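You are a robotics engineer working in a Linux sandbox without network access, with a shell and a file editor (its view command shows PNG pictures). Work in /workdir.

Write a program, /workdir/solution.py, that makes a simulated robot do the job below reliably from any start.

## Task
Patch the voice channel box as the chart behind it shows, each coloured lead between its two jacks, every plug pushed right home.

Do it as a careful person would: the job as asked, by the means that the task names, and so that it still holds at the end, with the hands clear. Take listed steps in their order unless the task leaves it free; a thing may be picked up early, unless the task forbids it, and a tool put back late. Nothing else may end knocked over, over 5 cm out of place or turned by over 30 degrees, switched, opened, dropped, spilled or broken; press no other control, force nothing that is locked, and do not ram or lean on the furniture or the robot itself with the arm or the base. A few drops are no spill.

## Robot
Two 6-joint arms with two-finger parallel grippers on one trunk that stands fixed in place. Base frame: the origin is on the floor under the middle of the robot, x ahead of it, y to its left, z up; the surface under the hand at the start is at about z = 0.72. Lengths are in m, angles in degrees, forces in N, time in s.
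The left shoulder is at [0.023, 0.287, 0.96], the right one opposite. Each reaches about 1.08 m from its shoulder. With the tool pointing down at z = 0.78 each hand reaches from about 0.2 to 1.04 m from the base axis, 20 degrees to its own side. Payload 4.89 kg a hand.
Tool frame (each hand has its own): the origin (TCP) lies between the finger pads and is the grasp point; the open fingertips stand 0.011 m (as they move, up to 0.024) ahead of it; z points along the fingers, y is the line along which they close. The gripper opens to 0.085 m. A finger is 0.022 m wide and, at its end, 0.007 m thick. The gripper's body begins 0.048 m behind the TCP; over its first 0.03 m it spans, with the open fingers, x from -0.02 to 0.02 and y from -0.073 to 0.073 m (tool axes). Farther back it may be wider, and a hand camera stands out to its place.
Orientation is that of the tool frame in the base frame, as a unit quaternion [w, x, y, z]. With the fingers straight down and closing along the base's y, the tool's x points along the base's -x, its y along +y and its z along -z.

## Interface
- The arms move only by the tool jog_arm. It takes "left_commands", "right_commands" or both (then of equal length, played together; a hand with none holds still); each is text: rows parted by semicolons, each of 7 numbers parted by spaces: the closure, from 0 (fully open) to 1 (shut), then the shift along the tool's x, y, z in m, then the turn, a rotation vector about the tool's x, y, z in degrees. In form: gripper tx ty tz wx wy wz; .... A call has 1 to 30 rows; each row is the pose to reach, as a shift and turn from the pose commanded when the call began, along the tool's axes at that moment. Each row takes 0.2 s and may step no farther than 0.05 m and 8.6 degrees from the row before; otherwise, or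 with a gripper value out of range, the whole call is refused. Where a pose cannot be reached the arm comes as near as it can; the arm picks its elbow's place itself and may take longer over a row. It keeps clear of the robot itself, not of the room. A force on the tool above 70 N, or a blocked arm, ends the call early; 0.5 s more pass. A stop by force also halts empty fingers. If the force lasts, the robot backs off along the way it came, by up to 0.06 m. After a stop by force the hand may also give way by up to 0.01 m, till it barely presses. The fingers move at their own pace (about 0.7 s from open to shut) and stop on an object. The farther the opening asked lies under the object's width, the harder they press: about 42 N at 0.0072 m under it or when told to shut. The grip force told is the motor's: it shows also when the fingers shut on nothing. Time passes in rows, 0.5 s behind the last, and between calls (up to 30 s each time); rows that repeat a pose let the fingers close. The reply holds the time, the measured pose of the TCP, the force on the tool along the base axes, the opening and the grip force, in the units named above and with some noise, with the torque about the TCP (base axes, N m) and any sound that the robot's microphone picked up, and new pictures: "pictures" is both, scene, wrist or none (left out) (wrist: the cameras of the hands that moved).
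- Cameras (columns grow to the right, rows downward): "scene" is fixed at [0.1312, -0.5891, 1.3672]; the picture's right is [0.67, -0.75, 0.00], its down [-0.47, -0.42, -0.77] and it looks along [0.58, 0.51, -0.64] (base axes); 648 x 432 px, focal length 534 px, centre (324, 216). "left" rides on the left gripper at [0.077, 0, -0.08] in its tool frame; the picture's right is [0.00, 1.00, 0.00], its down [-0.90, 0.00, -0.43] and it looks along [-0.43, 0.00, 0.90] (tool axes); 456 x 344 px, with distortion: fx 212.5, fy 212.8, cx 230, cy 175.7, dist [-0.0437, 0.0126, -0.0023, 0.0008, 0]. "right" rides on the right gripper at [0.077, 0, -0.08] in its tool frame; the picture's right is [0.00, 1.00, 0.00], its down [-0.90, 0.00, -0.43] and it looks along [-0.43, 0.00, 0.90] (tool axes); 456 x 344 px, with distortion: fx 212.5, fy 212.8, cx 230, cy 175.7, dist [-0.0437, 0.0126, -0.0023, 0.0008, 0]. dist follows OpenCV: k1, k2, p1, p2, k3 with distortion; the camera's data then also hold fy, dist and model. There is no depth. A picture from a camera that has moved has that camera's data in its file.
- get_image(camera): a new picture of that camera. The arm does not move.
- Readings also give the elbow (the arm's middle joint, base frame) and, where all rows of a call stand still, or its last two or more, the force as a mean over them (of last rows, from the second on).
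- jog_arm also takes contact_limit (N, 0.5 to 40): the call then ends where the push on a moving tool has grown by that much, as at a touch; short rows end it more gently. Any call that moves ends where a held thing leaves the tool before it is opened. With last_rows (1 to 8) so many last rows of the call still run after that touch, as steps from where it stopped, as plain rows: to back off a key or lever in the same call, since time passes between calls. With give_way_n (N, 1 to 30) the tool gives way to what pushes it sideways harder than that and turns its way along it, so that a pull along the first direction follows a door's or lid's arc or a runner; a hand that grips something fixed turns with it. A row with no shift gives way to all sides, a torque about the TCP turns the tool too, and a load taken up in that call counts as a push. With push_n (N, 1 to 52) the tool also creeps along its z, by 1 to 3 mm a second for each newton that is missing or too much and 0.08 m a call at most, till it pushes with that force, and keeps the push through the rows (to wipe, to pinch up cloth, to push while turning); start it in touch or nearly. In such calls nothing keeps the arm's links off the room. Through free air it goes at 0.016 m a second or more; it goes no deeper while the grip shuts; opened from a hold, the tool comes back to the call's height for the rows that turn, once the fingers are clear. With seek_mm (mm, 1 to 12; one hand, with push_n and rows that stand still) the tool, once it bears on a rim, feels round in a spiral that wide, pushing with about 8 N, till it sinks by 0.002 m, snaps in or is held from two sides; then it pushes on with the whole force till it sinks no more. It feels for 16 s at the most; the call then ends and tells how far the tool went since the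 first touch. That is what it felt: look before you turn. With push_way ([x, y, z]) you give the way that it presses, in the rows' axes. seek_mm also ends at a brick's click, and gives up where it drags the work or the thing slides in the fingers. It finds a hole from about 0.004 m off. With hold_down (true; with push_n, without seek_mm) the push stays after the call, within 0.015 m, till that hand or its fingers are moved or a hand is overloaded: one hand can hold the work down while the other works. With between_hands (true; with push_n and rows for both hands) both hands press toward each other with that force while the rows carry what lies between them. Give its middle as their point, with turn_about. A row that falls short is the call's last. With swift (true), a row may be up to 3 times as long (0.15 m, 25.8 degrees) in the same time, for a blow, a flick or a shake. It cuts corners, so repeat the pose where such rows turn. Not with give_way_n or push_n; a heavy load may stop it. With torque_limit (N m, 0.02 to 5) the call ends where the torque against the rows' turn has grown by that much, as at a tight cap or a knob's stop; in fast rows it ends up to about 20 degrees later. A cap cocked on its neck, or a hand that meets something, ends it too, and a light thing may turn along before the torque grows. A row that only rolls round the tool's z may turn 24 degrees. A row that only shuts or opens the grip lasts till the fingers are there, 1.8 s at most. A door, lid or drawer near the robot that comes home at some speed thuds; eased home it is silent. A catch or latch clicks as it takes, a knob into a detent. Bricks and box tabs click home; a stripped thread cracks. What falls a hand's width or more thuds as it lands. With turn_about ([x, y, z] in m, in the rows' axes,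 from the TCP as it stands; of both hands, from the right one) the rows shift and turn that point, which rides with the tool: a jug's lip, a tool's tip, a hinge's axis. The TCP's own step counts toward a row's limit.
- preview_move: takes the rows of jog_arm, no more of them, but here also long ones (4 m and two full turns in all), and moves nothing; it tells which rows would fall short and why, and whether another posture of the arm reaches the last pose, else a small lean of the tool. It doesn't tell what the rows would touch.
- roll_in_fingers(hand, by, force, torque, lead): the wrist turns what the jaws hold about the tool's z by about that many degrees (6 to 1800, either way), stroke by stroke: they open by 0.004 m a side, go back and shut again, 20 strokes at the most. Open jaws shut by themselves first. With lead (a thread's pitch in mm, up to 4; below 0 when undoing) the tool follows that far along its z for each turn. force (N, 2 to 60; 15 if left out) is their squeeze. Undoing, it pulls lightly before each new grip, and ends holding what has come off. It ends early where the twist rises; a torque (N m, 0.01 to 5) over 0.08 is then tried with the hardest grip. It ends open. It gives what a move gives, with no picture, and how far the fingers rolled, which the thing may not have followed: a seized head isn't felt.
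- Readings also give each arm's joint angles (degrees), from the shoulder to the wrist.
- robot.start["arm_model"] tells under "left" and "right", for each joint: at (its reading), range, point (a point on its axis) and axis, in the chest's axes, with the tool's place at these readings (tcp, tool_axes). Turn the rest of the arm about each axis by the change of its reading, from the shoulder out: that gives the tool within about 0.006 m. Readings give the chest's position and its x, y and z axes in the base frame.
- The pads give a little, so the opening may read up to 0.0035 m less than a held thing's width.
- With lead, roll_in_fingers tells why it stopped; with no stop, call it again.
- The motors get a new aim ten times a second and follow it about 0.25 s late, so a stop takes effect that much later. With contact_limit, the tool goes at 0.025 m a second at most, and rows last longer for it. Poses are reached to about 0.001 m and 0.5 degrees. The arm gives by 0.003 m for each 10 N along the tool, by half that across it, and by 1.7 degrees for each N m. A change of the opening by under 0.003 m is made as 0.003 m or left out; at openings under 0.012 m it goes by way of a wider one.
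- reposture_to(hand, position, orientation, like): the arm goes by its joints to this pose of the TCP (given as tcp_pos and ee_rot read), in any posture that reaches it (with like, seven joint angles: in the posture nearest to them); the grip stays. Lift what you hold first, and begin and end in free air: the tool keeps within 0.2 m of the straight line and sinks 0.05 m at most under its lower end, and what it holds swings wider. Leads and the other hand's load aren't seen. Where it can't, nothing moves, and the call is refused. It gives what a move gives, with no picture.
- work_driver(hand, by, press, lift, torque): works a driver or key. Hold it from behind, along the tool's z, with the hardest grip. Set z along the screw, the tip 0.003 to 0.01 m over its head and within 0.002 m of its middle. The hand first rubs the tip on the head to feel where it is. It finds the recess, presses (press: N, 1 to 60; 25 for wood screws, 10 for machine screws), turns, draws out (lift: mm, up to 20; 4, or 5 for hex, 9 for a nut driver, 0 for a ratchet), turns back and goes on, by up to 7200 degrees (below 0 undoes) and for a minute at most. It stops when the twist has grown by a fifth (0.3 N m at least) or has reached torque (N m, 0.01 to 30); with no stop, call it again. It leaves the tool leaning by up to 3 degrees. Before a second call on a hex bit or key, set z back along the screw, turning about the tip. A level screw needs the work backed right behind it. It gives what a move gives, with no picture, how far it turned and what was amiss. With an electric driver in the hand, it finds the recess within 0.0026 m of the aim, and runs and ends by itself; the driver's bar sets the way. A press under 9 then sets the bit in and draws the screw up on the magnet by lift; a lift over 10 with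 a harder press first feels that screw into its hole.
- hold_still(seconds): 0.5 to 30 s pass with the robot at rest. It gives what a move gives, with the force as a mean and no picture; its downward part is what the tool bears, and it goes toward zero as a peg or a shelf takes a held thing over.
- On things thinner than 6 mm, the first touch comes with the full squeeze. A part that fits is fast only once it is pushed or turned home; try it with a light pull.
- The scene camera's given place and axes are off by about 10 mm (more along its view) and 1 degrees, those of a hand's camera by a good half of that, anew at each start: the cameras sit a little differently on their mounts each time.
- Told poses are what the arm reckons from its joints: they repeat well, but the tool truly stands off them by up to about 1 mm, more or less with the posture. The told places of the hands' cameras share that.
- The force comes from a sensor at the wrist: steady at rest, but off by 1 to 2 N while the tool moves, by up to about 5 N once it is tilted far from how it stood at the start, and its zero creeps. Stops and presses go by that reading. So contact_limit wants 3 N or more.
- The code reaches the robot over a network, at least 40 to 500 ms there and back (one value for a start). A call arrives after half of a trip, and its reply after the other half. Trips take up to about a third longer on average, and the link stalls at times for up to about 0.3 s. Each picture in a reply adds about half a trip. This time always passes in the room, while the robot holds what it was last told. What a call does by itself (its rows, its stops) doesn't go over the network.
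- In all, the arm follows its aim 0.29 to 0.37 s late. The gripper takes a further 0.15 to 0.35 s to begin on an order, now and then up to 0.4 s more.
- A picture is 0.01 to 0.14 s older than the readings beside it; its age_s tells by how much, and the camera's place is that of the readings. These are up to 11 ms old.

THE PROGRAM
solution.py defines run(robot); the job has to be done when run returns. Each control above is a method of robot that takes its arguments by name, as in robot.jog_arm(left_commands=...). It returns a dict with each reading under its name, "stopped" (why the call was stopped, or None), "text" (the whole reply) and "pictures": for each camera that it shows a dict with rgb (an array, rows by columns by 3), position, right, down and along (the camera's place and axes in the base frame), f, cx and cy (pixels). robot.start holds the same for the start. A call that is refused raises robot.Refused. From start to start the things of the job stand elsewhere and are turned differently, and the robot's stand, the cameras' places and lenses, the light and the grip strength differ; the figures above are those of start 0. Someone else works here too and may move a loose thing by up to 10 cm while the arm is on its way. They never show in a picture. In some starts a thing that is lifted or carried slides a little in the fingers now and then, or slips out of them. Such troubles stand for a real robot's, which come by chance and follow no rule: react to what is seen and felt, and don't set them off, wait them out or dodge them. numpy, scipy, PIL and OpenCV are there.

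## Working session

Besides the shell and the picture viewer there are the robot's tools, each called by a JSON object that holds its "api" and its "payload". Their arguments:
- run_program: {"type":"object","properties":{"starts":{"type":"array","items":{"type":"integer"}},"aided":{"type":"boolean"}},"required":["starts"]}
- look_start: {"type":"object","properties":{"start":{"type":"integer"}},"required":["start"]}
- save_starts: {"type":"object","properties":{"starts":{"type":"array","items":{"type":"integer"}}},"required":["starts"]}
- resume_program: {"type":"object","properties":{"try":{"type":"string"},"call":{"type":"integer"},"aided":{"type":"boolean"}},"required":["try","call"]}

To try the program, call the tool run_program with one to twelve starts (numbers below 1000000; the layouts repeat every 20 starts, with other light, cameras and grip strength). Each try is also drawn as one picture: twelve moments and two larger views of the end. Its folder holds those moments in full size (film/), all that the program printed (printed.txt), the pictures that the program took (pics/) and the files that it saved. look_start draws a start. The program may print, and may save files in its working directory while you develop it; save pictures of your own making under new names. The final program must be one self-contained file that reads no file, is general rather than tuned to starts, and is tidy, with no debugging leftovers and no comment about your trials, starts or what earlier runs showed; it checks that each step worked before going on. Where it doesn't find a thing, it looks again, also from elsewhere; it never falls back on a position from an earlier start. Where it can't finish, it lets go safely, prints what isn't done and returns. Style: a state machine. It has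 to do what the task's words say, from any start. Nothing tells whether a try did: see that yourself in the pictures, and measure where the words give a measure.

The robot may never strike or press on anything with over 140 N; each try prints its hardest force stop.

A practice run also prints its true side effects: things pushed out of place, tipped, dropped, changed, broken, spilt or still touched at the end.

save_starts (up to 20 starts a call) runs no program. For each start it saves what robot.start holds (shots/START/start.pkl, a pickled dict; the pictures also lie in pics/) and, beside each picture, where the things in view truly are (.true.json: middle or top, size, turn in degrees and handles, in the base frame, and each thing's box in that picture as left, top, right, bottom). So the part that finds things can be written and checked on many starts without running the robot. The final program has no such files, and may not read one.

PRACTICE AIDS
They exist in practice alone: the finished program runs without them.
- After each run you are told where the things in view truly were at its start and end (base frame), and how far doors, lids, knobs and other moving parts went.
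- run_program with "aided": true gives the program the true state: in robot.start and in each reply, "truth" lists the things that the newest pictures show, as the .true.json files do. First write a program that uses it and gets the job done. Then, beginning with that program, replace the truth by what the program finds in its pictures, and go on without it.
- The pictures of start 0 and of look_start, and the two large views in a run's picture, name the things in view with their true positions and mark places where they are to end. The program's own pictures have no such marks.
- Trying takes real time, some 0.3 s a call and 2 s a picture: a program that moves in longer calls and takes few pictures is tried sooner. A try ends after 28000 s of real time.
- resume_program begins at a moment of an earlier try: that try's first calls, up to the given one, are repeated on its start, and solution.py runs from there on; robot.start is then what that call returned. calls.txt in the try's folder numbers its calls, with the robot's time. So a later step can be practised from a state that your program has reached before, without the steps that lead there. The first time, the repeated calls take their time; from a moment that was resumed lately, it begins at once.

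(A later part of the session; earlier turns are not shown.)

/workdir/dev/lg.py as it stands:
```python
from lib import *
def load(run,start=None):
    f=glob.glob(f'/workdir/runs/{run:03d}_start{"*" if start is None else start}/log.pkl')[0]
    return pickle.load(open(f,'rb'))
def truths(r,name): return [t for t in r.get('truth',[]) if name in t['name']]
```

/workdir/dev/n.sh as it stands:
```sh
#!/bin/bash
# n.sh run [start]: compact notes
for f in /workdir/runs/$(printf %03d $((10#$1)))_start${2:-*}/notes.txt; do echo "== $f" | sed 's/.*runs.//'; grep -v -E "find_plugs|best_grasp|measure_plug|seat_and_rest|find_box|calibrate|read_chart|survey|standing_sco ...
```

{"api": "run_program", "payload": {"starts": [14,15,16,17,18,19,10,13,20,22,24,25], "aided": true}}

```text
start 14: the program ran to its end; ended at 1550 s after 575 calls; force stops 0; side effects: none; picture: runs/038_start14/film.png
truly, at the start (base frame, m): red jumper lead middle [0.632, 0.05, 0.725]; red jumper plug middle [0.544, 0.008, 0.727], turned -118.0 degrees; red jumper plug middle [0.561, 0.039, 0.727], turned -118.0 degrees; yellow jumper lead middle [0.708, -0.38, 0.723]; yellow jumper plug middle [0.592, -0.381, 0.727], turned -81.0 degrees; yellow jumper plug middle [0.598, -0.416, 0.727], turned -81.0 degrees; white jumper lead middle [0.658, 0.227, 0.723]; white jumper plug middle [0.564, 0.158, 0.727], turned -63.0 degrees; white jumper plug middle [0.548, 0.19, 0.727], turned -63.0 degrees; blue jumper lead middle [0.678, -0.23, 0.723]; blue jumper plug middle [0.561, -0.22, 0.727], turned -71.0 degrees; blue jumper plug middle [0.572, -0.254, 0.727], turned -71.0 degrees; low diffuser block middle [0.635, 0.325, 0.747], turned -87.0 degrees; low diffuser block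 middle [0.71, 0.325, 0.747], turned -88.0 degrees; tall diffuser block middle [0.785, 0.325, 0.772], turned -94.0 degrees; voice channel box middle [0.705, -0.076, 0.743], turned -96.0 degrees
truly, at the end (base frame, m): red jumper lead middle [0.661, 0.019, 0.797]; red jumper plug middle [0.717, 0.026, 0.772], turned -80.0 degrees; red jumper plug middle [0.667, -0.051, 0.772], turned -80.0 degrees; yellow jumper lead middle [0.696, -0.109, 0.811]; yellow jumper plug middle [0.659, -0.133, 0.772], turned 130.0 degrees; yellow jumper plug middle [0.709, -0.055, 0.772], turned -141.0 degrees; white jumper lead middle [0.681, -0.132, 0.796]; white jumper plug middle [0.663, -0.092, 0.772], turned -93.0 degrees; white jumper plug middle [0.701, -0.137, 0.772], turned 70.0 degrees; blue jumper lead middle [0.698, -0.17, 0.871]; blue jumper plug middle [0.705, -0.096, 0.772], turned -101.0 degrees; blue jumper plug middle [0.655, -0.174, 0.772], turned -95.0 degrees; china door knob middle [0.42, -0.65, 0.733], turned -90.0 degrees; hinge post middle [0.501, -0.577, 0.741], turned -90.0 degrees; frame thumb nut middle [0.42, -0.715, 0.727], turned -90.0 degrees; door plinth middle [0.545, -0.745, 0.74], turned -90.0 degrees
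proud home 8 t 1550 locate 11 stage 3 regrip 3 sweep 1

start 15: the program ran to its end; ended at 1835 s after 643 calls; force stops 0; side effects: none; picture: runs/038_start15/film.png
truly, at the start (base frame, m): red jumper lead middle [0.711, 0.284, 0.723]; red jumper plug middle [0.595, 0.272, 0.727], turned -93.0 degrees; red jumper plug middle [0.597, 0.308, 0.727], turned -93.0 degrees; yellow jumper lead middle [0.706, -0.239, 0.725]; yellow jumper plug middle [0.591, -0.217, 0.727], turned -88.0 degrees; yellow jumper plug middle [0.59, -0.256, 0.727], turned -93.0 degrees; white jumper lead middle [0.824, 0.404, 0.723]; white jumper plug middle [0.714, 0.366, 0.727], turned -80.0 degrees; white jumper plug middle [0.708, 0.402, 0.727], turned -80.0 degrees; blue jumper lead middle [0.673, -0.201, 0.723]; blue jumper plug middle [0.58, -0.13, 0.727], turned -119.0 degrees; blue jumper plug middle [0.563, -0.162, 0.727], turned -117.0 degrees; voice channel box middle [0.709, 0.086, 0.743], turned -99.0 degrees; bell dome middle [0.68, -0.435, 0.729], turned -90.0 degrees; low diffuser block middle [0.635, 0.475, 0.747], turned -87.0 degrees; low diffuser block middle [0.71, 0.475, 0.747], turned -88.0 degrees
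truly, at the end (base frame, m): red jumper lead middle [0.681, 0.187, 0.861]; red jumper plug middle [0.673, 0.113, 0.772], turned -9.0 degrees; red jumper plug middle [0.727, 0.187, 0.772], turned -73.0 degrees; yellow jumper lead middle [0.695, 0.045, 0.814]; yellow jumper plug middle [0.659, 0.032, 0.772], turned 126.0 degrees; yellow jumper plug middle [0.714, 0.107, 0.772], turned -145.0 degrees; white jumper lead middle [0.656, 0.017, 0.814]; white jumper plug middle [0.701, 0.025, 0.772], turned -115.0 degrees; white jumper plug middle [0.666, 0.073, 0.772], turned 80.0 degrees; blue jumper lead middle [0.713, 0.032, 0.835]; blue jumper plug middle [0.707, 0.066, 0.772], turned -67.0 degrees; blue jumper plug middle [0.653, -0.008, 0.772], turned 62.0 degrees; china door knob middle [0.42, -0.5, 0.733], turned -90.0 degrees; frame thumb nut middle [0.42, -0.565, 0.727], turned -90.0 degrees; door plinth middle [0.545, -0.595, 0.74], turned -90.0 degrees; hinge post middle [0.501, -0.427, 0.741], turned -90.0 degrees
proud home 8 t 1835 locate 13 stage 5 regrip 3 sweep 1

start 16: the program ran to its end; ended at 1703 s after 657 calls; force stops 0; side effects: none; picture: runs/038_start16/film.png
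truly, at the start (base frame, m): red jumper lead middle [0.686, 0.248, 0.723]; red jumper plug middle [0.569, 0.25, 0.727], turned -115.0 degrees; red jumper plug middle [0.584, 0.283, 0.727], turned -115.0 degrees; yellow jumper lead middle [0.65, -0.114, 0.723]; yellow jumper plug middle [0.542, -0.089, 0.727], turned -66.0 degrees; yellow jumper plug middle [0.557, -0.122, 0.727], turned -66.0 degrees; white jumper lead middle [0.832, 0.446, 0.723]; white jumper plug middle [0.738, 0.378, 0.727], turned -63.0 degrees; white jumper plug middle [0.721, 0.41, 0.727], turned -63.0 degrees; blue jumper lead middle [0.84, -0.129, 0.723]; blue jumper plug middle [0.741, -0.095, 0.727], turned -91.0 degrees; blue jumper plug middle [0.741, -0.131, 0.727], turned -91.0 degrees; low diffuser block middle [0.635, 0.475, 0.747], turned -87.0 degrees; hinge post middle [0.501, -0.427, 0.741], turned -90.0 degrees; low diffuser block middle [0.71, 0.475, 0.747], turned -88.0 degrees; short diffuser block middle [0.635, 0.55, 0.735], turned -94.0 degrees
truly, at the end (base frame, m): red jumper lead middle [0.748, 0.188, 0.799]; red jumper plug middle [0.789, 0.183, 0.772], turned -75.0 degrees; red jumper plug middle [0.733, 0.11, 0.772], turned -129.0 degrees; yellow jumper lead middle [0.741, 0.045, 0.797]; yellow jumper plug middle [0.774, 0.103, 0.772], turned -57.0 degrees; yellow jumper plug middle [0.717, 0.03, 0.775], turned 76.0 degrees; white jumper lead middle [0.718, 0.015, 0.8]; white jumper plug middle [0.759, 0.022, 0.772], turned -125.0 degrees; white jumper plug middle [0.725, 0.07, 0.775], turned 79.0 degrees; blue jumper lead middle [0.723, 0.039, 0.794]; blue jumper plug middle [0.71, -0.011, 0.772], turned -83.0 degrees; blue jumper plug middle [0.766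, 0.062, 0.772], turned 25.0 degrees; china door knob middle [0.42, -0.5, 0.733], turned -90.0 degrees; frame thumb nut middle [0.42, -0.565, 0.727], turned -90.0 degrees; door plinth middle [0.545, -0.595, 0.74], turned -90.0 degrees; hinge post middle [0.501, -0.427, 0.741], turned -90.0 degrees
proud y[0, 3] w[0, 3] home 8 t 1703 locate 10 stage 2 regrip 10 sweep 4 reach_in 1

start 17: the program ran to its end; ended at 1678 s after 651 calls; force stops 0; side effects: none; picture: runs/038_start17/film.png
truly, at the start (base frame, m): red jumper lead middle [0.839, 0.238, 0.724]; red jumper plug middle [0.749, 0.164, 0.727], turned -60.0 degrees; red jumper plug middle [0.729, 0.196, 0.727], turned -60.0 degrees; yellow jumper lead middle [0.835, -0.375, 0.723]; yellow jumper plug middle [0.726, -0.334, 0.727], turned -102.0 degrees; yellow jumper plug middle [0.719, -0.369, 0.727], turned -102.0 degrees; white jumper lead middle [0.739, 0.238, 0.723]; white jumper plug middle [0.627, 0.207, 0.727], turned -83.0 degrees; white jumper plug middle [0.623, 0.243, 0.727], turned -83.0 degrees; blue jumper lead middle [0.639, -0.168, 0.723]; blue jumper plug middle [0.526, -0.167, 0.727], turned -56.0 degrees; blue jumper plug middle [0.546, -0.197, 0.727], turned -56.0 degrees; low diffuser block middle [0.635, 0.375, 0.747], turned -87.0 degrees; low diffuser block middle [0.71, 0.375, 0.747], turned -88.0 degrees; tall diffuser block middle [0.785, 0.375, 0.772], turned -94.0 degrees; medium diffuser block middle [0.71, 0.45, 0.76], turned -87.0 degrees
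truly, at the end (base frame, m): red jumper lead middle [0.743, 0.076, 0.839]; red jumper plug middle [0.717, -0.008, 0.772], turned 33.0 degrees; red jumper plug middle [0.779, 0.061, 0.772], turned -89.0 degrees; yellow jumper lead middle [0.734, -0.083, 0.822]; yellow jumper plug middle [0.695, -0.086, 0.772], turned 74.0 degrees; yellow jumper plug middle [0.758, -0.018, 0.772], turned -150.0 degrees; white jumper lead middle [0.704, -0.115, 0.843]; white jumper plug middle [0.736, -0.098, 0.772], turned -121.0 degrees; white jumper plug middle [0.706, -0.047, 0.772], turned 119.0 degrees; blue jumper lead middle [0.714, -0.067, 0.791]; blue jumper plug middle [0.747, -0.058, 0.772], turned -65.0 degrees; blue jumper plug middle [0.685, -0.126, 0.772], turned 86.0 degrees; china door knob middle [0.42, -0.6, 0.733], turned -90.0 degrees; hinge post middle [0.501, -0.527, 0.741], turned -90.0 degrees; frame thumb nut middle [0.42, -0.665, 0.727], turned -90.0 degrees; door plinth middle [0.545, -0.695, 0.74], turned -90.0 degrees
proud home 8 t 1678 locate 13 regrip 2 sweep 1 stage 5

start 18: the program ran to its end; ended at 1372 s after 529 calls; force stops 0; side effects: none; picture: runs/038_start18/film.png
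truly, at the start (base frame, m): red jumper lead middle [0.588, 0.215, 0.723]; red jumper plug middle [0.484, 0.163, 0.727], turned -72.0 degrees; red jumper plug middle [0.473, 0.198, 0.727], turned -72.0 degrees; yellow jumper lead middle [0.723, -0.372, 0.723]; yellow jumper plug middle [0.627, -0.307, 0.727], turned -116.0 degrees; yellow jumper plug middle [0.61, -0.339, 0.727], turned -116.0 degrees; white jumper lead middle [0.597, 0.324, 0.723]; white jumper plug middle [0.492, 0.273, 0.727], turned -73.0 degrees; white jumper plug middle [0.481, 0.308, 0.727], turned -73.0 degrees; blue jumper lead middle [0.638, -0.13, 0.723]; blue jumper plug middle [0.528, -0.095, 0.727], turned -77.0 degrees; blue jumper plug middle [0.536, -0.13, 0.727], turned -77.0 degrees; low diffuser block middle [0.585, 0.425, 0.747], turned -87.0 degrees; low diffuser block middle [0.66, 0.425, 0.747], turned -88.0 degrees; tall diffuser block middle [0.735, 0.425, 0.772], turned -94.0 degrees; medium diffuser block middle [0.66, 0.5, 0.76], turned -87.0 degrees
truly, at the end (base frame, m): red jumper lead middle [0.71, 0.112, 0.853]; red jumper plug middle [0.719, 0.116, 0.772], turned -79.0 degrees; red jumper plug middle [0.685, 0.03, 0.772], turned -129.0 degrees; yellow jumper lead middle [0.747, -0.018, 0.808]; yellow jumper plug middle [0.694, -0.052, 0.772], turned 96.0 degrees; yellow jumper plug middle [0.727, 0.034, 0.772], turned -129.0 degrees; white jumper lead middle [0.708, -0.08, 0.838]; white jumper plug middle [0.736, -0.047, 0.772], turned -100.0 degrees; white jumper plug middle [0.69, -0.011, 0.772], turned 99.0 degrees; blue jumper lead middle [0.708, -0.029, 0.792]; blue jumper plug middle [0.732, -0.007, 0.772], turned -43.0 degrees; blue jumper plug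 middle [0.698, -0.093, 0.772], turned 98.0 degrees; china door knob middle [0.37, -0.55, 0.733], turned -90.0 degrees; frame thumb nut middle [0.37, -0.615, 0.727], turned -90.0 degrees; hinge post middle [0.451, -0.477, 0.741], turned -90.0 degrees; door plinth middle [0.495, -0.645, 0.74], turned -90.0 degrees
proud home 8 t 1372 locate 11 stage 3

start 19: the program ran to its end; ended at 3948 s after 1663 calls; force stops 0; side effects: none; picture: runs/038_start19/film.png
truly, at the start (base frame, m): red jumper lead middle [0.589, 0.258, 0.723]; red jumper plug middle [0.501, 0.182, 0.727], turned -58.0 degrees; red jumper plug middle [0.482, 0.212, 0.727], turned -58.0 degrees; yellow jumper lead middle [0.735, -0.321, 0.723]; yellow jumper plug middle [0.619, -0.307, 0.727], turned -88.0 degrees; yellow jumper plug middle [0.62, -0.343, 0.727], turned -88.0 degrees; white jumper lead middle [0.807, 0.304, 0.723]; white jumper plug middle [0.707, 0.315, 0.727], turned -116.0 degrees; white jumper plug middle [0.723, 0.347, 0.727], turned -116.0 degrees; blue jumper lead middle [0.612, -0.157, 0.723]; blue jumper plug middle [0.496, -0.138, 0.727], turned -85.0 degrees; blue jumper plug middle [0.499, -0.173, 0.727], turned -85.0 degrees; tall diffuser block middle [0.735, 0.425, 0.772], turned -94.0 degrees; voice channel box middle [0.668, 0.013, 0.743], turned -70.0 degrees; low diffuser block middle [0.66, 0.425, 0.747], turned -88.0 degrees; low diffuser block middle [0.585, 0.425, 0.747], turned -87.0 degrees
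truly, at the end (base frame, m): red jumper lead middle [0.577, 0.284, 0.723]; red jumper plug middle [0.495, 0.206, 0.727], turned -51.0 degrees; red jumper plug middle [0.484, 0.214, 0.727], turned -48.0 degrees; yellow jumper lead middle [0.594, 0.075, 0.806]; yellow jumper plug middle [0.618, 0.132, 0.772], turned -127.0 degrees; yellow jumper plug middle [0.592, 0.043, 0.772], turned 11.0 degrees; white jumper lead middle [0.62, 0.059, 0.792]; white jumper plug middle [0.633, 0.051, 0.772], turned -109.0 degrees; white jumper plug middle [0.585, 0.084, 0.772], turned -159.0 degrees; blue jumper lead middle [0.592, 0.102, 0.812]; blue jumper plug middle [0.626, 0.092, 0.772], turned 96.0 degrees; blue jumper plug middle [0.6, 0.003, 0.772], turned 133.0 degrees; china door knob middle [0.37, -0.55, 0.733], turned -90.0 degrees; frame thumb nut middle [0.37, -0.615, 0.727], turned -90.0 degrees; hinge post middle [0.451, -0.477, 0.741], turned -90.0 degrees; door plinth middle [0.495, -0.645, 0.74], turned -90.0 degrees
Not done: the red plug is not home in MIC PRE OUT.
Not done: the red plug is not home in DE-ESS IN.
proud r[-45, -45] home 6 t 3948 locate 35 regrip 11 sweep 4 back_out 1 stage 6 put_down 2 measure_box 1 reach_in 3

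start 10: the program ran to its end; ended at 3044 s after 1200 calls; force stops 0; side effects: none; picture: runs/038_start10/film.png
truly, at the start (base frame, m): red jumper lead middle [0.771, 0.202, 0.723]; red jumper plug middle [0.657, 0.175, 0.727], turned -86.0 degrees; red jumper plug middle [0.655, 0.211, 0.727], turned -86.0 degrees; yellow jumper lead middle [0.839, -0.295, 0.723]; yellow jumper plug middle [0.738, -0.24, 0.727], turned -88.0 degrees; yellow jumper plug middle [0.739, -0.276, 0.727], turned -88.0 degrees; white jumper lead middle [0.764, 0.306, 0.723]; white jumper plug middle [0.656, 0.262, 0.727], turned -77.0 degrees; white jumper plug middle [0.648, 0.297, 0.727], turned -77.0 degrees; blue jumper lead middle [0.616, -0.279, 0.723]; blue jumper plug middle [0.54, -0.191, 0.727], turned -130.0 degrees; blue jumper plug middle [0.517, -0.218, 0.727], turned -130.0 degrees; bell dome middle [0.68, -0.535, 0.729], turned -90.0 degrees; hinge post middle [0.501, -0.527, 0.741], turned -90.0 degrees; low diffuser block middle [0.635, 0.375, 0.747], turned -87.0 degrees; locking pin middle [0.675, -0.61, 0.745], turned -90.0 degrees
truly, at the end (base frame, m): red jumper lead middle [0.683, 0.046, 0.872]; red jumper plug middle [0.69, -0.021, 0.772], turned 52.0 degrees; red jumper plug middle [0.72, 0.066, 0.772], turned -74.0 degrees; yellow jumper lead middle [0.728, -0.052, 0.812]; yellow jumper plug middle [0.702, -0.103, 0.772], turned 145.0 degrees; yellow jumper plug middle [0.732, -0.015, 0.773], turned -141.0 degrees; white jumper lead middle [0.747, -0.072, 0.791]; white jumper plug middle [0.696, -0.062, 0.772], turned 95.0 degrees; white jumper plug middle [0.743, -0.096, 0.772], turned -99.0 degrees; blue jumper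 lead middle [0.767, -0.1, 0.836]; blue jumper plug middle [0.738, -0.056, 0.771], turned 98.0 degrees; blue jumper plug middle [0.708, -0.143, 0.772], turned 54.0 degrees; china door knob middle [0.42, -0.6, 0.733], turned -90.0 degrees; hinge post middle [0.501, -0.527, 0.741], turned -90.0 degrees; frame thumb nut middle [0.42, -0.665, 0.727], turned -90.0 degrees; door plinth middle [0.545, -0.695, 0.74], turned -90.0 degrees
proud y[0, 1] b[-1, 0] home 8 t 3044 locate 27 stage 8 reach_in 1 regrip 6 sweep 3 back_out 2 put_down 1 measure_box 1

start 13: the program ran to its end; ended at 1784 s after 596 calls; force stops 0; side effects: none; picture: runs/038_start13/film.png
truly, at the start (base frame, m): red jumper lead middle [0.66, 0.218, 0.723]; red jumper plug middle [0.567, 0.148, 0.727], turned -62.0 degrees; red jumper plug middle [0.55, 0.18, 0.727], turned -62.0 degrees; yellow jumper lead middle [0.639, -0.156, 0.723]; yellow jumper plug middle [0.524, -0.143, 0.727], turned -67.0 degrees; yellow jumper plug middle [0.539, -0.176, 0.727], turned -67.0 degrees; white jumper lead middle [0.725, 0.317, 0.723]; white jumper plug middle [0.616, 0.275, 0.727], turned -78.0 degrees; white jumper plug middle [0.609, 0.31, 0.727], turned -78.0 degrees; blue jumper lead middle [0.797, -0.144, 0.723]; blue jumper plug middle [0.686, -0.107, 0.727], turned -99.0 degrees; blue jumper plug middle [0.681, -0.142, 0.727], turned -99.0 degrees; low diffuser block middle [0.635, 0.475, 0.747], turned -87.0 degrees; low diffuser block middle [0.71, 0.475, 0.747], turned -88.0 degrees; short diffuser block middle [0.635, 0.55, 0.735], turned -94.0 degrees; medium diffuser block middle [0.71, 0.55, 0.76], turned -87.0 degrees
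truly, at the end (base frame, m): red jumper lead middle [0.729, 0.147, 0.874]; red jumper plug middle [0.739, 0.089, 0.772], turned 55.0 degrees; red jumper plug middle [0.767, 0.177, 0.772], turned -75.0 degrees; yellow jumper lead middle [0.751, 0.033, 0.801]; yellow jumper plug middle [0.753, 0.008, 0.772], turned 173.0 degrees; yellow jumper plug middle [0.781, 0.096, 0.772], turned -126.0 degrees; white jumper lead middle [0.756, 0.025, 0.879]; white jumper plug middle [0.794, 0.015, 0.772], turned -51.0 degrees; white jumper plug middle [0.746, 0.049, 0.772], turned 144.0 degrees; blue jumper lead middle [0.79, 0.02, 0.804]; blue jumper plug middle [0.76, -0.032, 0.772], turned 102.0 degrees; blue jumper plug middle [0.788, 0.056, 0.772], turned -34.0 degrees; china door knob middle [0.42, -0.5, 0.733], turned -90.0 degrees; frame thumb nut middle [0.42, -0.565, 0.727], turned -90.0 degrees; door plinth middle [0.545, -0.595, 0.74], turned -90.0 degrees; hinge post middle [0.501, -0.427, 0.741], turned -90.0 degrees
proud home 8 t 1784 locate 12 stage 4 regrip 2 sweep 1

start 20: the program ran to its end; ended at 1563 s after 592 calls; force stops 0; side effects: none; picture: runs/038_start20/film.png
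truly, at the start (base frame, m): red jumper lead middle [0.598, 0.035, 0.723]; red jumper plug middle [0.481, 0.042, 0.727], turned -119.0 degrees; red jumper plug middle [0.498, 0.073, 0.727], turned -119.0 degrees; yellow jumper lead middle [0.602, -0.305, 0.723]; yellow jumper plug middle [0.491, -0.329, 0.727], turned -62.0 degrees; yellow jumper plug middle [0.508, -0.36, 0.727], turned -62.0 degrees; white jumper lead middle [0.772, 0.152, 0.723]; white jumper plug middle [0.657, 0.135, 0.727], turned -90.0 degrees; white jumper plug middle [0.657, 0.171, 0.727], turned -90.0 degrees; blue jumper lead middle [0.717, -0.383, 0.723]; blue jumper plug middle [0.605, -0.35, 0.727], turned -98.0 degrees; blue jumper plug middle [0.6, -0.386, 0.727], turned -98.0 degrees; tall diffuser block middle [0.735, 0.275, 0.772], turned -94.0 degrees; low diffuser block middle [0.66, 0.275, 0.747], turned -88.0 degrees; low diffuser block middle [0.585, 0.275, 0.747], turned -87.0 degrees; voice channel box middle [0.65, -0.133, 0.743], turned -103.0 degrees
truly, at the end (base frame, m): red jumper lead middle [0.631, -0.031, 0.798]; red jumper plug middle [0.676, -0.033, 0.772], turned -78.0 degrees; red jumper plug middle [0.617, -0.104, 0.772], turned -104.0 degrees; yellow jumper lead middle [0.615, -0.167, 0.833]; yellow jumper plug middle [0.597, -0.183, 0.772], turned 122.0 degrees; yellow jumper plug middle [0.657, -0.113, 0.772], turned -115.0 degrees; white jumper lead middle [0.597, -0.19, 0.842]; white jumper plug middle [0.638, -0.193, 0.772], turned -134.0 degrees; white jumper plug middle [0.607, -0.143, 0.772], turned -59.0 degrees; blue jumper lead middle [0.661, -0.219, 0.806]; blue jumper plug middle [0.588, -0.223, 0.772], turned 75.0 degrees; blue jumper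 plug middle [0.648, -0.153, 0.772], turned -142.0 degrees; hinge post middle [0.451, -0.627, 0.741], turned -90.0 degrees; china door knob middle [0.37, -0.7, 0.733], turned -90.0 degrees; frame thumb nut middle [0.37, -0.765, 0.727], turned -90.0 degrees; door plinth middle [0.495, -0.795, 0.74], turned -90.0 degrees
proud home 8 t 1563 locate 11 stage 3 back_out 1

start 22: the program ran to its end; ended at 1609 s after 626 calls; force stops 0; side effects: none; picture: runs/038_start22/film.png
truly, at the start (base frame, m): red jumper lead middle [0.769, 0.211, 0.723]; red jumper plug middle [0.661, 0.216, 0.727], turned -124.0 degrees; red jumper plug middle [0.681, 0.245, 0.727], turned -124.0 degrees; yellow jumper lead middle [0.806, -0.269, 0.723]; yellow jumper plug middle [0.693, -0.294, 0.727], turned -68.0 degrees; yellow jumper plug middle [0.706, -0.328, 0.727], turned -68.0 degrees; white jumper lead middle [0.721, 0.297, 0.723]; white jumper plug middle [0.604, 0.304, 0.727], turned -102.0 degrees; white jumper plug middle [0.612, 0.339, 0.727], turned -102.0 degrees; blue jumper lead middle [0.564, -0.143, 0.723]; blue jumper plug middle [0.486, -0.056, 0.727], turned -129.0 degrees; blue jumper plug middle [0.464, -0.084, 0.727], turned -129.0 degrees; tall diffuser block middle [0.735, 0.425, 0.772], turned -94.0 degrees; low diffuser block middle [0.66, 0.425, 0.747], turned -88.0 degrees; low diffuser block middle [0.585, 0.425, 0.747], turned -87.0 degrees; medium diffuser block middle [0.735, 0.5, 0.76], turned -88.0 degrees
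truly, at the end (base frame, m): red jumper lead middle [0.671, 0.138, 0.829]; red jumper plug middle [0.663, 0.051, 0.772], turned 30.0 degrees; red jumper plug middle [0.717, 0.125, 0.772], turned -73.0 degrees; yellow jumper lead middle [0.704, -0.011, 0.809]; yellow jumper plug middle [0.649, -0.03, 0.772], turned 81.0 degrees; yellow jumper plug middle [0.704, 0.044, 0.772], turned -144.0 degrees; white jumper lead middle [0.649, -0.051, 0.807]; white jumper plug middle [0.691, -0.037, 0.772], turned -115.0 degrees; white jumper plug middle [0.656, 0.01, 0.772], turned 125.0 degrees; blue jumper lead middle [0.691, -0.031, 0.805]; blue jumper plug middle [0.643, -0.071, 0.772], turned 99.0 degrees; blue jumper plug middle [0.698, 0.004, 0.772], turned -57.0 degrees; china door knob middle [0.37, -0.55, 0.733], turned -90.0 degrees; frame thumb nut middle [0.37, -0.615, 0.727], turned -90.0 degrees; hinge post middle [0.451, -0.477, 0.741], turned -90.0 degrees; door plinth middle [0.495, -0.645, 0.74], turned -90.0 degrees
proud home 8 t 1609 locate 12 regrip 2 sweep 1 stage 4

start 24: the program ran to its end; ended at 1563 s after 595 calls; force stops 0; side effects: none; picture: runs/038_start24/film.png
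truly, at the start (base frame, m): red jumper lead middle [0.61, 0.143, 0.723]; red jumper plug middle [0.52, 0.071, 0.727], turned -59.0 degrees; red jumper plug middle [0.501, 0.1, 0.727], turned -63.0 degrees; yellow jumper lead middle [0.839, -0.29, 0.723]; yellow jumper plug middle [0.723, -0.283, 0.727], turned -85.0 degrees; yellow jumper plug middle [0.727, -0.318, 0.727], turned -85.0 degrees; white jumper lead middle [0.634, 0.233, 0.734]; white jumper plug middle [0.532, 0.183, 0.727], turned 139.0 degrees; white jumper plug middle [0.519, 0.217, 0.727], turned -73.0 degrees; blue jumper lead middle [0.596, -0.162, 0.723]; blue jumper plug middle [0.513, -0.082, 0.727], turned -102.0 degrees; blue jumper plug middle [0.506, -0.118, 0.727], turned -102.0 degrees; low diffuser block middle [0.585, 0.375, 0.747], turned -87.0 degrees; low diffuser block middle [0.66, 0.375, 0.747], turned -88.0 degrees; bell dome middle [0.63, -0.535, 0.729], turned -90.0 degrees; tall diffuser block middle [0.735, 0.375, 0.772], turned -94.0 degrees
truly, at the end (base frame, m): red jumper lead middle [0.625, 0.066, 0.863]; red jumper plug middle [0.619, -0.007, 0.772], turned -7.0 degrees; red jumper plug middle [0.671, 0.069, 0.772], turned -81.0 degrees; yellow jumper lead middle [0.678, -0.056, 0.838]; yellow jumper plug middle [0.609, -0.088, 0.772], turned -7.0 degrees; yellow jumper plug middle [0.661, -0.012, 0.772], turned -142.0 degrees; white jumper lead middle [0.64, -0.06, 0.804]; white jumper plug middle [0.651, -0.094, 0.772], turned 147.0 degrees; white jumper plug middle [0.614, -0.048, 0.772], turned 173.0 degrees; blue jumper lead middle [0.615, -0.096, 0.798]; blue jumper plug middle [0.656, -0.053, 0.772], turned -51.0 degrees; blue jumper plug middle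 [0.604, -0.129, 0.772], turned 81.0 degrees; china door knob middle [0.37, -0.6, 0.733], turned -90.0 degrees; hinge post middle [0.451, -0.527, 0.741], turned -90.0 degrees; frame thumb nut middle [0.37, -0.665, 0.727], turned -90.0 degrees; door plinth middle [0.495, -0.695, 0.74], turned -90.0 degrees
proud home 8 t 1563 locate 12 put_down 1 measure_box 1 stage 3 regrip 2 sweep 1

start 25: the program ran to its end; ended at 1349 s after 532 calls; force stops 0; side effects: none; picture: runs/038_start25/film.png
truly, at the start (base frame, m): red jumper lead middle [0.661, 0.218, 0.723]; red jumper plug middle [0.572, 0.155, 0.727], turned -51.0 degrees; red jumper plug middle [0.549, 0.183, 0.727], turned -51.0 degrees; yellow jumper lead middle [0.814, -0.395, 0.723]; yellow jumper plug middle [0.702, -0.365, 0.727], turned -96.0 degrees; yellow jumper plug middle [0.698, -0.401, 0.727], turned -96.0 degrees; white jumper lead middle [0.812, 0.297, 0.723]; white jumper plug middle [0.704, 0.256, 0.727], turned -78.0 degrees; white jumper plug middle [0.696, 0.291, 0.727], turned -78.0 degrees; blue jumper lead middle [0.624, -0.158, 0.724]; blue jumper plug middle [0.537, -0.101, 0.727], turned -75.0 degrees; blue jumper plug middle [0.546, -0.135, 0.727], turned -75.0 degrees; low diffuser block middle [0.635, 0.375, 0.747], turned -87.0 degrees; low diffuser block middle [0.71, 0.375, 0.747], turned -88.0 degrees; tall diffuser block middle [0.785, 0.375, 0.772], turned -94.0 degrees; medium diffuser block middle [0.71, 0.45, 0.76], turned -87.0 degrees
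truly, at the end (base frame, m): red jumper lead middle [0.701, 0.052, 0.802]; red jumper plug middle [0.684, -0.011, 0.772], turned 128.0 degrees; red jumper plug middle [0.737, 0.064, 0.772], turned -84.0 degrees; yellow jumper lead middle [0.748, -0.081, 0.825]; yellow jumper plug middle [0.672, -0.092, 0.772], turned 38.0 degrees; yellow jumper plug middle [0.725, -0.017, 0.772], turned -142.0 degrees; white jumper lead middle [0.68, -0.123, 0.84]; white jumper plug middle [0.714, -0.098, 0.772], turned -114.0 degrees; white jumper plug middle [0.678, -0.052, 0.772], turned 127.0 degrees; blue jumper lead middle [0.727, -0.142, 0.805]; blue jumper plug middle [0.719, -0.057, 0.772], turned -58.0 degrees; blue jumper plug middle [0.666, -0.133, 0.772], turned -141.0 degrees; china door knob middle [0.42, -0.6, 0.733], turned -90.0 degrees; hinge post middle [0.501, -0.527, 0.741], turned -90.0 degrees; frame thumb nut middle [0.42, -0.665, 0.727], turned -90.0 degrees; door plinth middle [0.545, -0.695, 0.74], turned -90.0 degrees
proud home 8 t 1349 locate 11 stage 3
```

```bash
cd /workdir/dev; ./n.sh 38 16 | grep -v -E "line_up|carry|grip_standing|let_go" | cut -c1-130; grep standing ../runs/038_start16/notes.txt | grep score | awk '{print $4,$5}' | tr '\n' ' '; echo; grep -h standing_score ../runs/038_start*/notes.txt | awk '{print $5, $4}' | sort -n | head -12 | tr '\n' ';'
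```

```text
038_start16/notes.txt
[34] locate blue O3 
[55] stage blue O3 
[70] locate blue O3 
[103] enter blue O3 true 0.6 -0.2 111.6 tilt 2 pitch 45
[106] push blue O3 true 1.3 -0.9 26.6 tilt 0 pitch 45
[107] ! push left [0.7534, 0.0785, 0.7948] F [-2.2, -2.3, 27.8] o144 lim 27 snap 
[109] proud_by -1.0 true 1.3 -0.8 6.6 tilt 0 pitch 45
[109] release blue O3 true 1.3 -0.8 6.6 tilt 0 pitch 45
[116] locate blue I5 
[149] enter blue I5 true 42.8 80.3 6.6 tilt 0 pitch 50
[152] push blue I5 true 0.3 -1.3 26.6 tilt 0 pitch 51
[153] ! push left [0.6896, -0.0062, 0.7945] F [-5.3, 2.0, 28.0] o144 lim 27 snap 
[155] proud_by -1.0 true 0.3 -1.3 6.6 tilt 0 pitch 51
[155] release blue I5 true 0.3 -1.3 6.6 tilt 0 pitch 51
[162] locate white O4 
[183] stage white O4 
[198] locate white O4 
[234] enter white O4 true 0.5 0.1 110.6 tilt 2 pitch 45
[237] push white O4 true 1.7 -1.5 26.6 tilt 2 pitch 46
[238] ! push left [0.7418, 0.0351, 0.7945] F [-6.5, -0.1, 28.5] o132 lim 27 snap 
[240] proud_by -0.8 true 1.1 -0.7 6.6 tilt 1 pitch 46
[240] release white O4 true 1.1 -0.7 6.6 tilt 1 pitch 46
[247] locate white I3 
[279] enter white I3 true 42.5 -42.3 6.6 tilt 1 pitch 55
[281] missed [ 0.5 0. -0.1] true 1.7 -0.7 35.6 tilt 3 pitch 56
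[285] push white I3 true 1.7 -0.7 26.6 tilt 2 pitch 52
[286] ! push right [0.7032, 0.0748, 0.7973] F [-1.0, -0.4, 1.3] o132 lim 27 r18 contact
[286] regrip white I3 true 0.7 -0.9 8.6 tilt 1 pitch 53
[290] push white I3 true 0.7 -0.9 9.6 tilt 1 pitch 46
[291] ! push right [0.7044, 0.0747, 0.7989] F [-2.8, -2.3, 1.5] o132 lim 27 r11 contact
[291] regrip white I3 true 0.7 -0.9 8.6 tilt 1 pitch 48
[294] sweep white I3 
[307] enter white I3 true -0.4 -0.1 38.6 tilt 2 pitch 45
[309] missed [ 0.5 0. -3.4] true 0.5 0.1 38.6 tilt 2 pitch 46
[312] missed [-2. 0. -3.1] true -0.4 -0.1 38.6 tilt 5 pitch 43
[316] push white I3 true -0.4 -0.1 26.6 tilt 1 pitch 50
[317] ! push right [0.7041, 0.0745, 0.7979] F [0.0, -0.5, 2.3] o132 lim 27 r19 contact
[317] regrip white I3 true 0.7 -0.9 8.6 tilt 1 pitch 52
[321] push white I3 true 0.7 -0.9 9.6 tilt 1 pitch 46
[322] ! push right [0.7057, 0.074, 0.7998] F [0.7, -0.2, 1.9] o132 lim 27 r10 contact
[322] regrip white I3 true 0.7 -0.9 8.6 tilt 1 pitch 47
[325] sweep white I3 
[338] enter white I3 true -0.6 0.9 37.6 tilt 1 pitch 45
[340] missed [0.5 0. 1.8] true -0.4 -0.1 34.6 tilt 1 pitch 46
[343] missed [-1.5 0. 0.2] true -0.6 0.9 35.6 tilt 2 pitch 44
[347] push white I3 true -0.4 -0.1 26.6 tilt 2 pitch 48
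[348] ! push right [0.7052, 0.0744, 0.7977] F [-4.1, -2.4, 1.3] o132 lim 27 r19 contact
[348] regrip white I3 true 0.7 -0.9 8.6 tilt 1 pitch 50
[352] push white I3 true 0.7 -0.9 9.6 tilt 1 pitch 46
[353] ! push right [0.7058, 0.0743, 0.799] F [-3.7, -1.8, 1.9] o132 lim 27 r11 contact
[353] regrip white I3 true 0.7 -0.9 8.6 tilt 1 pitch 48
[356] sweep white I3 
[369] enter white I3 true -0.4 -0.1 36.6 tilt 2 pitch 45
[371] missed [0.5 0. 1.8] true 0.7 -0.9 34.6 tilt 0 pitch 46
[374] missed [-1.5 0. -0.2] true -1.6 0.7 35.6 tilt 3 pitch 43
[378] push white I3 true -0.3 -1.1 26.6 tilt 1 pitch 48
[379] ! push right [0.705, 0.0741, 0.7989] F [0.7, 0.5, 2.5] o132 lim 27 r19 contact
[379] regrip white I3 true 0.7 -0.9 8.6 tilt 1 pitch 50
[383] push white I3 true 0.7 -0.9 9.6 tilt 1 pitch 46
[384] ! push right [0.7057, 0.0742, 0.7993] F [-0.5, 0.4, 0.7] o135 lim 27 r11 contact
[384] regrip white I3 true 0.7 -0.9 8.6 tilt 1 pitch 48
[387] sweep white I3 
[400] enter white I3 true -0.4 -0.1 36.6 tilt 3 pitch 45
[402] missed [0.5 0. 1.5] true 0.7 -0.9 34.6 tilt 2 pitch 46
[405] missed [-1.5 0. -0.1] true -2.6 0.5 35.6 tilt 5 pitch 43
[409] push white I3 true -0.3 -1.1 26.6 tilt 2 pitch 48
[410] ! push right [0.7068, 0.0739, 0.7988] F [1.8, -2.7, 1.0] o132 lim 27 r18 contact
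[410] regrip white I3 true 0.7 -0.9 8.6 tilt 1 pitch 49
[414] push white I3 true 0.7 -0.9 9.6 tilt 1 pitch 45
[415] ! push right [0.7047, 0.0744, 0.7981] F [-0.4, -0.7, 0.2] o132 lim 27 r11 contact
[415] release white I3 true 0.7 -0.9 9.6 tilt 1 pitch 47
[422] reach_in white I3 
[430] push white I3 true 0.7 -0.9 9.6 tilt 0 pitch 45
[431] ! push left [0.7051, 0.0745, 0.7987] F [-3.6, 0.0, 3.4] o132 lim 27 snap r11 contact
[432] proud_by 0.5 true 0.7 -0.9 7.6 tilt 0 pitch 47
[432] release white I3 true 0.7 -0.9 7.6 tilt 0 pitch 47
[439] locate yellow O2 
[489] enter yellow O2 true -0.0 0.1 110.6 tilt 1 pitch 55
[492] push yellow O2 
[493] ! push right [0.7566, 0.0914, 0.7934] F [-2.5, -4.9, 26.7] o132 lim 27 snap 
[495] proud_by 3.5 
[495] regrip yellow O2 
[499] push yellow O2 
[502] proud_by 0.8 
[502] release yellow O2 
[509] locate yellow I4 
[538] enter yellow I4 true 43.4 80.2 6.6 tilt 0 pitch 45
[540] missed [ 0.5 0. -0.1] true 0.9 -0.5 35.6 tilt 4 pitch 46
[544] push yellow I4 true 0.9 -0.5 26.6 tilt 1 pitch 42
[545] ! push right [0.6981, 0.0341, 0.798] F [-0.3, 0.8, 1.7] o135 lim 27 snap r19 contact
[546] proud_by 0.8 true 0.9 -0.5 7.6 tilt 1 pitch 43
[546] release yellow I4 true 0.9 -0.5 7.6 tilt 1 pitch 43
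[553] locate red O0 
[587] enter red O0 true 0.2 -0.7 110.6 tilt 1 pitch 50
[590] push red O0 true -0.0 -1.7 26.6 tilt 0 pitch 51
[591] ! push left [0.7676, 0.1788, 0.7932] F [-5.6, 0.4, 27.2] o132 lim 27 snap 
[593] proud_by -1.0 true -0.0 -1.7 5.6 tilt 0 pitch 51
[593] release red O0 true -0.0 -1.7 5.6 tilt 0 pitch 51
[601] locate red I2 
[607] tight route locate -0.005
[632] enter red I2 true 43.7 80.6 6.6 tilt 0 pitch 50
[634] missed [0.5 0. 0.4] true 2.5 -0.9 35.6 tilt 4 pitch 51
[638] push red I2 true 1.5 -1.1 26.6 tilt 1 pitch 47
[639] ! push left [0.7119, 0.1146, 0.7949] F [-8.5, 1.3, 28.2] o144 lim 27 snap 
[641] proud_by -1.0 true 1.5 -1.1 6.6 tilt 0 pitch 47
[641] release red I2 true 1.5 -1.1 6.6 tilt 0 pitch 47
[645] inspect red I2 
[656] finish red I2 
red 0.55 white 0.34 blue 0.52 yellow 0.21 red 0.34 blue 0.17 yellow 0.42 white 0.58 
-0.11 blue;-0.05 blue;0.03 white;0.14 white;0.16 white;0.17 blue;0.17 white;0.21 white;0.21 yellow;0.24 blue;0.27 blue;0.28 white;
```

```bash
cd /workdir/dev && ./n.sh 38 19 | grep -v -E "line_up|grip_standing|let_go|missed|enter|proud" | cut -c1-120 | head -150
```

```text
038_start19/notes.txt
[34] locate blue O3 
[55] carry blue O3 
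[69] push blue O3 true 0.1 0.1 26.6 tilt 0 pitch 50
[70] ! push right [0.6669, -0.0231, 0.797] F [-1.2, 1.2, 4.9] o132 lim 27 r19 contact
[70] regrip blue O3 true 0.1 0.1 8.6 tilt 1 pitch 52
[74] push blue O3 true 0.6 -0.8 9.6 tilt 1 pitch 46
[75] ! push right [0.6675, -0.0219, 0.7987] F [-2.7, 0.7, 5.2] o132 lim 27 r11 contact
[75] regrip blue O3 true 0.1 0.1 8.6 tilt 1 pitch 48
[78] sweep blue O3 
[116] back_out blue O3 true -2.1 -0.0 43.6 tilt 8 pitch 40
[118] stage blue O3 
[131] locate blue O3 
[153] carry blue O3 
[167] push blue O3 true -0.8 -0.4 24.6 tilt 0 pitch 45
[168] ! push right [0.6678, -0.0217, 0.796] F [-1.4, 1.1, 3.2] o141 lim 27 snap r19 contact
[169] release blue O3 true -0.8 -0.4 5.6 tilt 0 pitch 47
[176] locate blue I5 
[204] stage blue I5 
[209] ! stage right [0.5139, -0.0646, 1.1139] F [1.7, 1.0, -3.0] o144 lim 3.5 r26 contact
[221] locate blue I5 
[245] carry blue I5 
[253] push blue I5 true 0.1 -0.5 25.6 tilt 1 pitch 46
[254] ! push right [0.6481, -0.1037, 0.7946] F [-2.2, -0.7, 29.0] o144 lim 27 snap 
[256] release blue I5 true 1.0 -0.8 4.6 tilt 0 pitch 46
[263] locate white O4 
[267] tight route locate -0.006
[271] tight route locate -0.006
[291] carry white O4 
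[306] push white O4 true 1.9 -0.0 26.6 tilt 1 pitch 55
[307] ! push left [0.6697, -0.0399, 0.7926] F [-3.9, 4.3, 23.8] o132 lim 27 snap 
[309] release white O4 true 0.9 -0.2 5.6 tilt 1 pitch 56
[318] locate white I3 
[342] carry white I3 
[351] push white I3 true 0.0 -1.5 53.6 tilt 177 pitch 50
[353] regrip white I3 true 5.4 -0.9 34.6 tilt 167 pitch 51
[357] push white I3 true 5.6 0.1 38.6 tilt 162 pitch 45
[359] regrip white I3 true 8.3 -1.7 34.6 tilt 160 pitch 45
[362] release white I3 true 30.3 -15.9 7.6 tilt 86 pitch 45
[369] locate white I3 
[409] give_up_grasp white I3 
[412] locate white I3 
[438] locate white I3 
[465] stage white I3 
[467] !! reach stage right row 23 (row 23: joint 6 at its end (1 is at the shoulder); short by 0.006 m and 2.0 degrees)
[468] put_down white I3 
[470] ! put_down right [0.5662, -0.0822, 0.7514] F [-1.6, -0.5, 2.0] o027 lim 5 r22 contact
[476] locate white I3 
[490] tight route aim -0.01
[510] carry white I3 
[518] push white I3 true 1.2 -0.9 27.6 tilt 2 pitch 46
[519] ! push right [0.6183, -0.027, 0.7989] F [-1.8, -1.1, -8.9] o144 lim 27 r15 contact
[520] regrip white I3 true 0.2 -0.5 13.6 tilt 0 pitch 47
[524] push white I3 true 0.2 -0.5 13.6 tilt 1 pitch 46
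[525] ! push right [0.6187, -0.0269, 0.7965] F [-0.5, 1.0, 2.1] o144 lim 27 snap r14 contact
[526] release white I3 true 0.2 -0.5 5.6 tilt 0 pitch 48
[534] locate yellow O2 
[540] tight route locate -0.005
[557] stage yellow O2 
[572] locate yellow O2 
[610] carry yellow O2 
[627] push yellow O2 true 0.2 -0.3 25.6 tilt 0 pitch 43
[628] ! push left [0.6458, 0.0413, 0.797] F [-1.7, 2.5, 29.2] o132 lim 27 snap 
[630] release yellow O2 true 0.2 -0.3 5.6 tilt 1 pitch 43
[639] locate yellow I4 
[661] carry yellow I4 
[662] ! carry left [0.555, -0.056, 0.8443] F [1.2, -3.6, -0.9] o141 lim 8 r9 contact
[663] put_down yellow I4 
[666] ! withdraw left [0.5633, -0.0483, 0.8466] F [-0.2, -3.5, -0.2] o255 lim 8 r14 contact
[667] ! check_box left [0.3906, 0.5605, 1.1006] F [0.4, 0.0, 0.8] o255 lim None pop 
[669] measure_box yellow I4 
[674] locate yellow I4 
[704] stage yellow I4 
[707] ! stage right [0.4838, 0.1064, 1.0465] F [1.1, 0.1, -2.0] o132 lim 3.5 r28 contact
[718] locate yellow I4 
[741] carry yellow I4 
[752] push yellow I4 true 0.7 -0.6 25.4 tilt 0 pitch 42
[753] ! push left [0.5735, 0.0394, 0.8019] F [2.3, 2.0, 4.4] o132 lim 27 r17 contact
[753] regrip yellow I4 true 0.6 -0.6 10.4 tilt 1 pitch 43
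[757] push yellow I4 true 0.7 -0.6 10.4 tilt 0 pitch 45
[758] ! push left [0.5715, 0.0391, 0.7984] F [1.0, 1.4, 4.3] o132 lim 27 r10 contact
[758] regrip yellow I4 true 0.6 -0.6 9.4 tilt 0 pitch 47
[761] sweep yellow I4 
[777] push yellow I4 true 1.6 -0.8 26.4 tilt 1 pitch 46
[778] ! push left [0.5717, 0.0393, 0.7949] F [1.0, 5.3, 27.0] o132 lim 27 snap 
[780] release yellow I4 true 0.7 -0.6 6.4 tilt 1 pitch 46
[783] ! release left [0.5422, 0.0335, 0.8194] F [2.4, 1.7, 1.1] o213 lim 4 r4 contact
[791] locate red O0 
[831] locate red O0 
[868] locate red O0 
[902] locate red O0 
[942] locate red O0 
[981] locate red O0 
[1015] locate red O0 
[1055] locate red O0 
[1092] locate red O0 
[1126] locate red O0 
[1166] locate red O0 
[1203] locate red O0 
[1239] locate red O0 
[1279] locate red O0 
[1316] locate red O0 
[1352] locate red O0 
[1392] locate red O0 
[1429] locate red O0 
[1461] inspect red O0 
[1476] reach_in blue O3 
[1483] ! reach_in left [0.5973, 0.0895, 0.8123] F [-1.2, 1.1, 6.4] o264 lim 8 r7 contact
[1483] release blue O3 true -17.2 29.3 27.4 tilt 113 pitch 45
[1490] reach_in blue O3 
[1497] ! reach_in left [0.6014, 0.0884, 0.8069] F [-2.1, 0.4, 5.0] o261 lim 8 r9 contact
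[1497] release blue O3 true -13.1 30.9 24.4 tilt 103 pitch 45
[1504] reach_in blue O3 
[1512] release blue O3 true -18.4 17.4 9.4 tilt 88 pitch 45
[1519] locate blue O3 
[1544] stage blue O3 
[1549] ! stage left [0.4579, -0.0224, 1.0892] F [-0.8, -0.5, 0.8] o072 lim 3.5 r24 contact
[1561] locate blue O3 
[1582] carry blue O3 
[1590] push blue O3 true 1.0 0.4 27.4 tilt 1 pitch 46
[1591] ! push right [0.6054, 0.0899, 0.7979] F [1.3, 0.7, 5.2] o135 lim 27 r18 contact
[1591] regrip blue O3 true 1.0 0.4 8.4 tilt 1 pitch 46
[1595] push blue O3 true 1.0 0.4 8.4 tilt 1 pitch 45
[1596] ! push right [0.6054, 0.0897, 0.7986] F [2.2, 0.1, 3.6] o135 lim 27 snap r11 contact
[1597] regrip blue O3 true 1.0 0.4 6.4 tilt 0 pitch 46
[1600] sweep blue O3 
[1601] ! sweep right [0.6059, 0.0898, 0.8349] F [0.5, -0.2, 2.4] o132 lim 35 pop 
[1616] push blue O3 true 0.9 -0.6 26.4 tilt 1 pitch 46
[1617] ! push right [0.6052, 0.0896, 0.8] F [-1.6, -3.9, 28.9] o132 lim 27 snap 
[1619] regrip blue O3 true 1.0 0.4 6.4 tilt 0 pitch 46
[1623] push blue O3 true 1.0 0.4 6.4 tilt 0 pitch 45
[1624] ! push right [0.6053, 0.0898, 0.7999] F [2.5, -0.3, 3.4] o132 lim 27 r10 contact
[1625] regrip blue O3 true 0.9 -0.6 6.4 tilt 0 pitch 46
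[1628] sweep blue O3 
[1629] ! sweep right [0.6061, 0.0892, 0.8361] F [0.8, -0.3, 1.8] o132 lim 35 pop 
[1644] push blue O3 true 0.9 -0.6 26.4 tilt 1 pitch 46
[1645] ! push right [0.6056, 0.0899, 0.7993] F [-1.5, -3.4, 27.8] o132 lim 27 snap 
[1647] release blue O3 true 1.0 0.4 6.4 tilt 1 pitch 46
[1651] inspect blue O3 
[1662] finish blue O3 
```

```bash
cd /workdir/dev && cat ph.py | head -40; for f in ../runs/03[78]_start*/notes.txt; do grep -B1 proud_by $f | grep -v '^--' | paste - - | sed -E 's/.*F \[ *([-0-9.]+),? +([-0-9.]+),? +([-0-9.]+)\].*proud_by ([-0-9.]+)( true [-0-9.]+ [-0-9.]+ ([-0-9.]+))?.*/\4 \6 F\3/' | awk -v f=$(basename $(dirname $f)) '{ if ($1>-0.3 || $2>6.5) print f, $0}'; done; cat ../runs/03[78]_start*/notes.txt | grep proud_by | awk '{print $4}' | sort -n | uniq -c | awk '{printf "%s:%s ", $2,$1}'
```

```text
from lg import *
import sys
def profile(view, foot):
    toward = unit((view.place - foot) * [1, 1, 0]); across = np.cross(UP, toward)
    proud, angle = np.mgrid[-0.005:0.0121:0.00025, -1.1:1.11:0.1]
    rim = foot + UP * (SHOULDER + BARREL_HALF + proud[..., None]) + PLUG_RADIUS * (toward * np.cos(angle[..., None]) + across * np.sin(angle[..., None]))
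    seen = np.sqrt(view.sample(view.rgb, rim))
    edge = np.linalg.norm(ndimage.gaussian_filter1d(seen, 1.5, axis=0, order=1), axis=-1)
    return proud[:, 0], np.sqrt(edge).mean(1)
if __name__=='__main__':
  for run in sys.argv[1].split(','):
    for s,(st,log) in loadall(int(run)).items():
        out=[]
        for k,(n,tag,h,r) in enumerate(log):
            if 'ctx' in r and (tag in ('release','sweep') or tag=='push' and log[k-1][1]=='grip_standing'):
                c=r['ctx']; v=View(r['pictures'][h],c['arms'][h][3]); j=Panel(*c['box']).jack(c['jack'])
                T=truths(r,c['colour']+' jumper plug'); z=(min(T,key=lambda t:np.linalg.norm(t['centre']-j))['centre'][2]-0.772)*1e3
                p,e=profile(v,j); i=e.argmax(); far=np.abs(p-p[i])>0.0017
                out.append(f"{c['colour'][0]}{z:.0f}:{p[i]*1e3:.1f}({e[i]/e[far].max():.1f})")
        print(run,s,' '.join(out))
037_start1 -0.2 6.2 F19.8
037_start1 -0.2 6.2 F15.5
037_start1 -0.2 6.2 F16.7
037_start1 0.0 6.2 F21.4
037_start10 0.2 6.4 F17.4
037_start10 0.0 6.4 F19.7
037_start10 0.2 6.4 F19.6
037_start10 0.0 6.4 F22.4
037_start11 -0.2 5.9 F-1.0
037_start12 0.0 5.6 F25.5
037_start13 -0.2 6.8 F27.8
037_start13 -0.8 6.7 F25.9
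037_start13 0.0 6.7 F22.4
037_start13 -0.2 6.7 F27.5
037_start13 -0.5 6.7 F29.5
037_start13 -0.8 6.7 F29.1
037_start13 -0.5 6.7 F26.2
037_start3 -0.2 6.4 F3.0
037_start3 0.0 6.5 F1.5
037_start9 0.2 6.7 F18.5
037_start9 -1.0 6.6 F1.8
037_start9 -1.0 6.6 F16.6
038_start10 0.5 5.5 F19.9
038_start10 0.0 5.5 F20.7
038_start10 0.2 6.5 F23.8
038_start10 -0.2 6.5 F19.9
038_start10 0.0 6.5 F21.8
038_start10 0.0 5.5 F25.0
038_start10 [900 2302s] push blue ('OUT', 3) true 1.5 -0.3 6.5 tilt 1 pitch 45	[903 2307s]     proud_by 3.8 true 1.5 -0.3 6.5 tilt 1 pitch 45
038_start10 2.8 6.5 F0.6
038_start10 3.5 7.2 F1.4
038_start10 1.0 6.2 F24.7
038_start10 2.2 6.2 F-0.3
038_start10 0.8 6.2 F22.7
038_start13 -0.2 6.5 F23.3
038_start14 0.0 7.0 F-2.4
038_start14 0.0 7.0 F-1.6
038_start14 0.0 6.0 F0.2
038_start14 0.0 7.0 F22.2
038_start14 0.5 7.0 F-1.0
038_start14 0.0 7.0 F-1.3
038_start14 -0.5 7.0 F-2.3
038_start14 -1.0 7.0 F2.0
038_start15 -0.2 5.7 F3.6
038_start15 -0.2 5.7 F3.8
038_start15 -0.2 5.7 F-2.1
038_start16 -1.0 6.6 F27.8
038_start16 -1.0 6.6 F28.0
038_start16 -0.8 6.6 F28.5
038_start16 0.5 7.6 F3.4
038_start16 3.5  F26.7
038_start16 [499 1296s] push yellow ('OUT', 2) 	[502 1300s]     proud_by 0.8 
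038_start16 0.8 7.6 F1.7
038_start16 -1.0 6.6 F28.2
038_start17 0.0 5.4 F27.4
038_start17 0.2 6.4 F25.0
038_start17 0.2 6.4 F25.6
038_start17 0.2 6.4 F25.7
038_start17 0.2 6.4 F24.7
038_start18 -0.2 6.1 F26.4
038_start18 -0.2 6.1 F5.1
038_start19 0.2 6.4 F27.0
038_start19 3.2 6.4 F3.6
038_start19 1.8 6.4 F28.9
038_start19 2.5 6.4 F3.4
038_start20 -0.2 5.5 F29.7
038_start20 -0.2 5.5 F3.2
038_start20 -0.2 5.5 F-0.6
-1.8:1 -1.5:6 -1.2:8 -1.0:31 -0.8:40 -0.5:25 -0.2:17 0.0:15 0.2:9 0.5:3 0.8:3 1.0:1 1.8:1 2.2:1 2.5:1 2.8:1 3.2:1 3.5:2 3.8:1 
```

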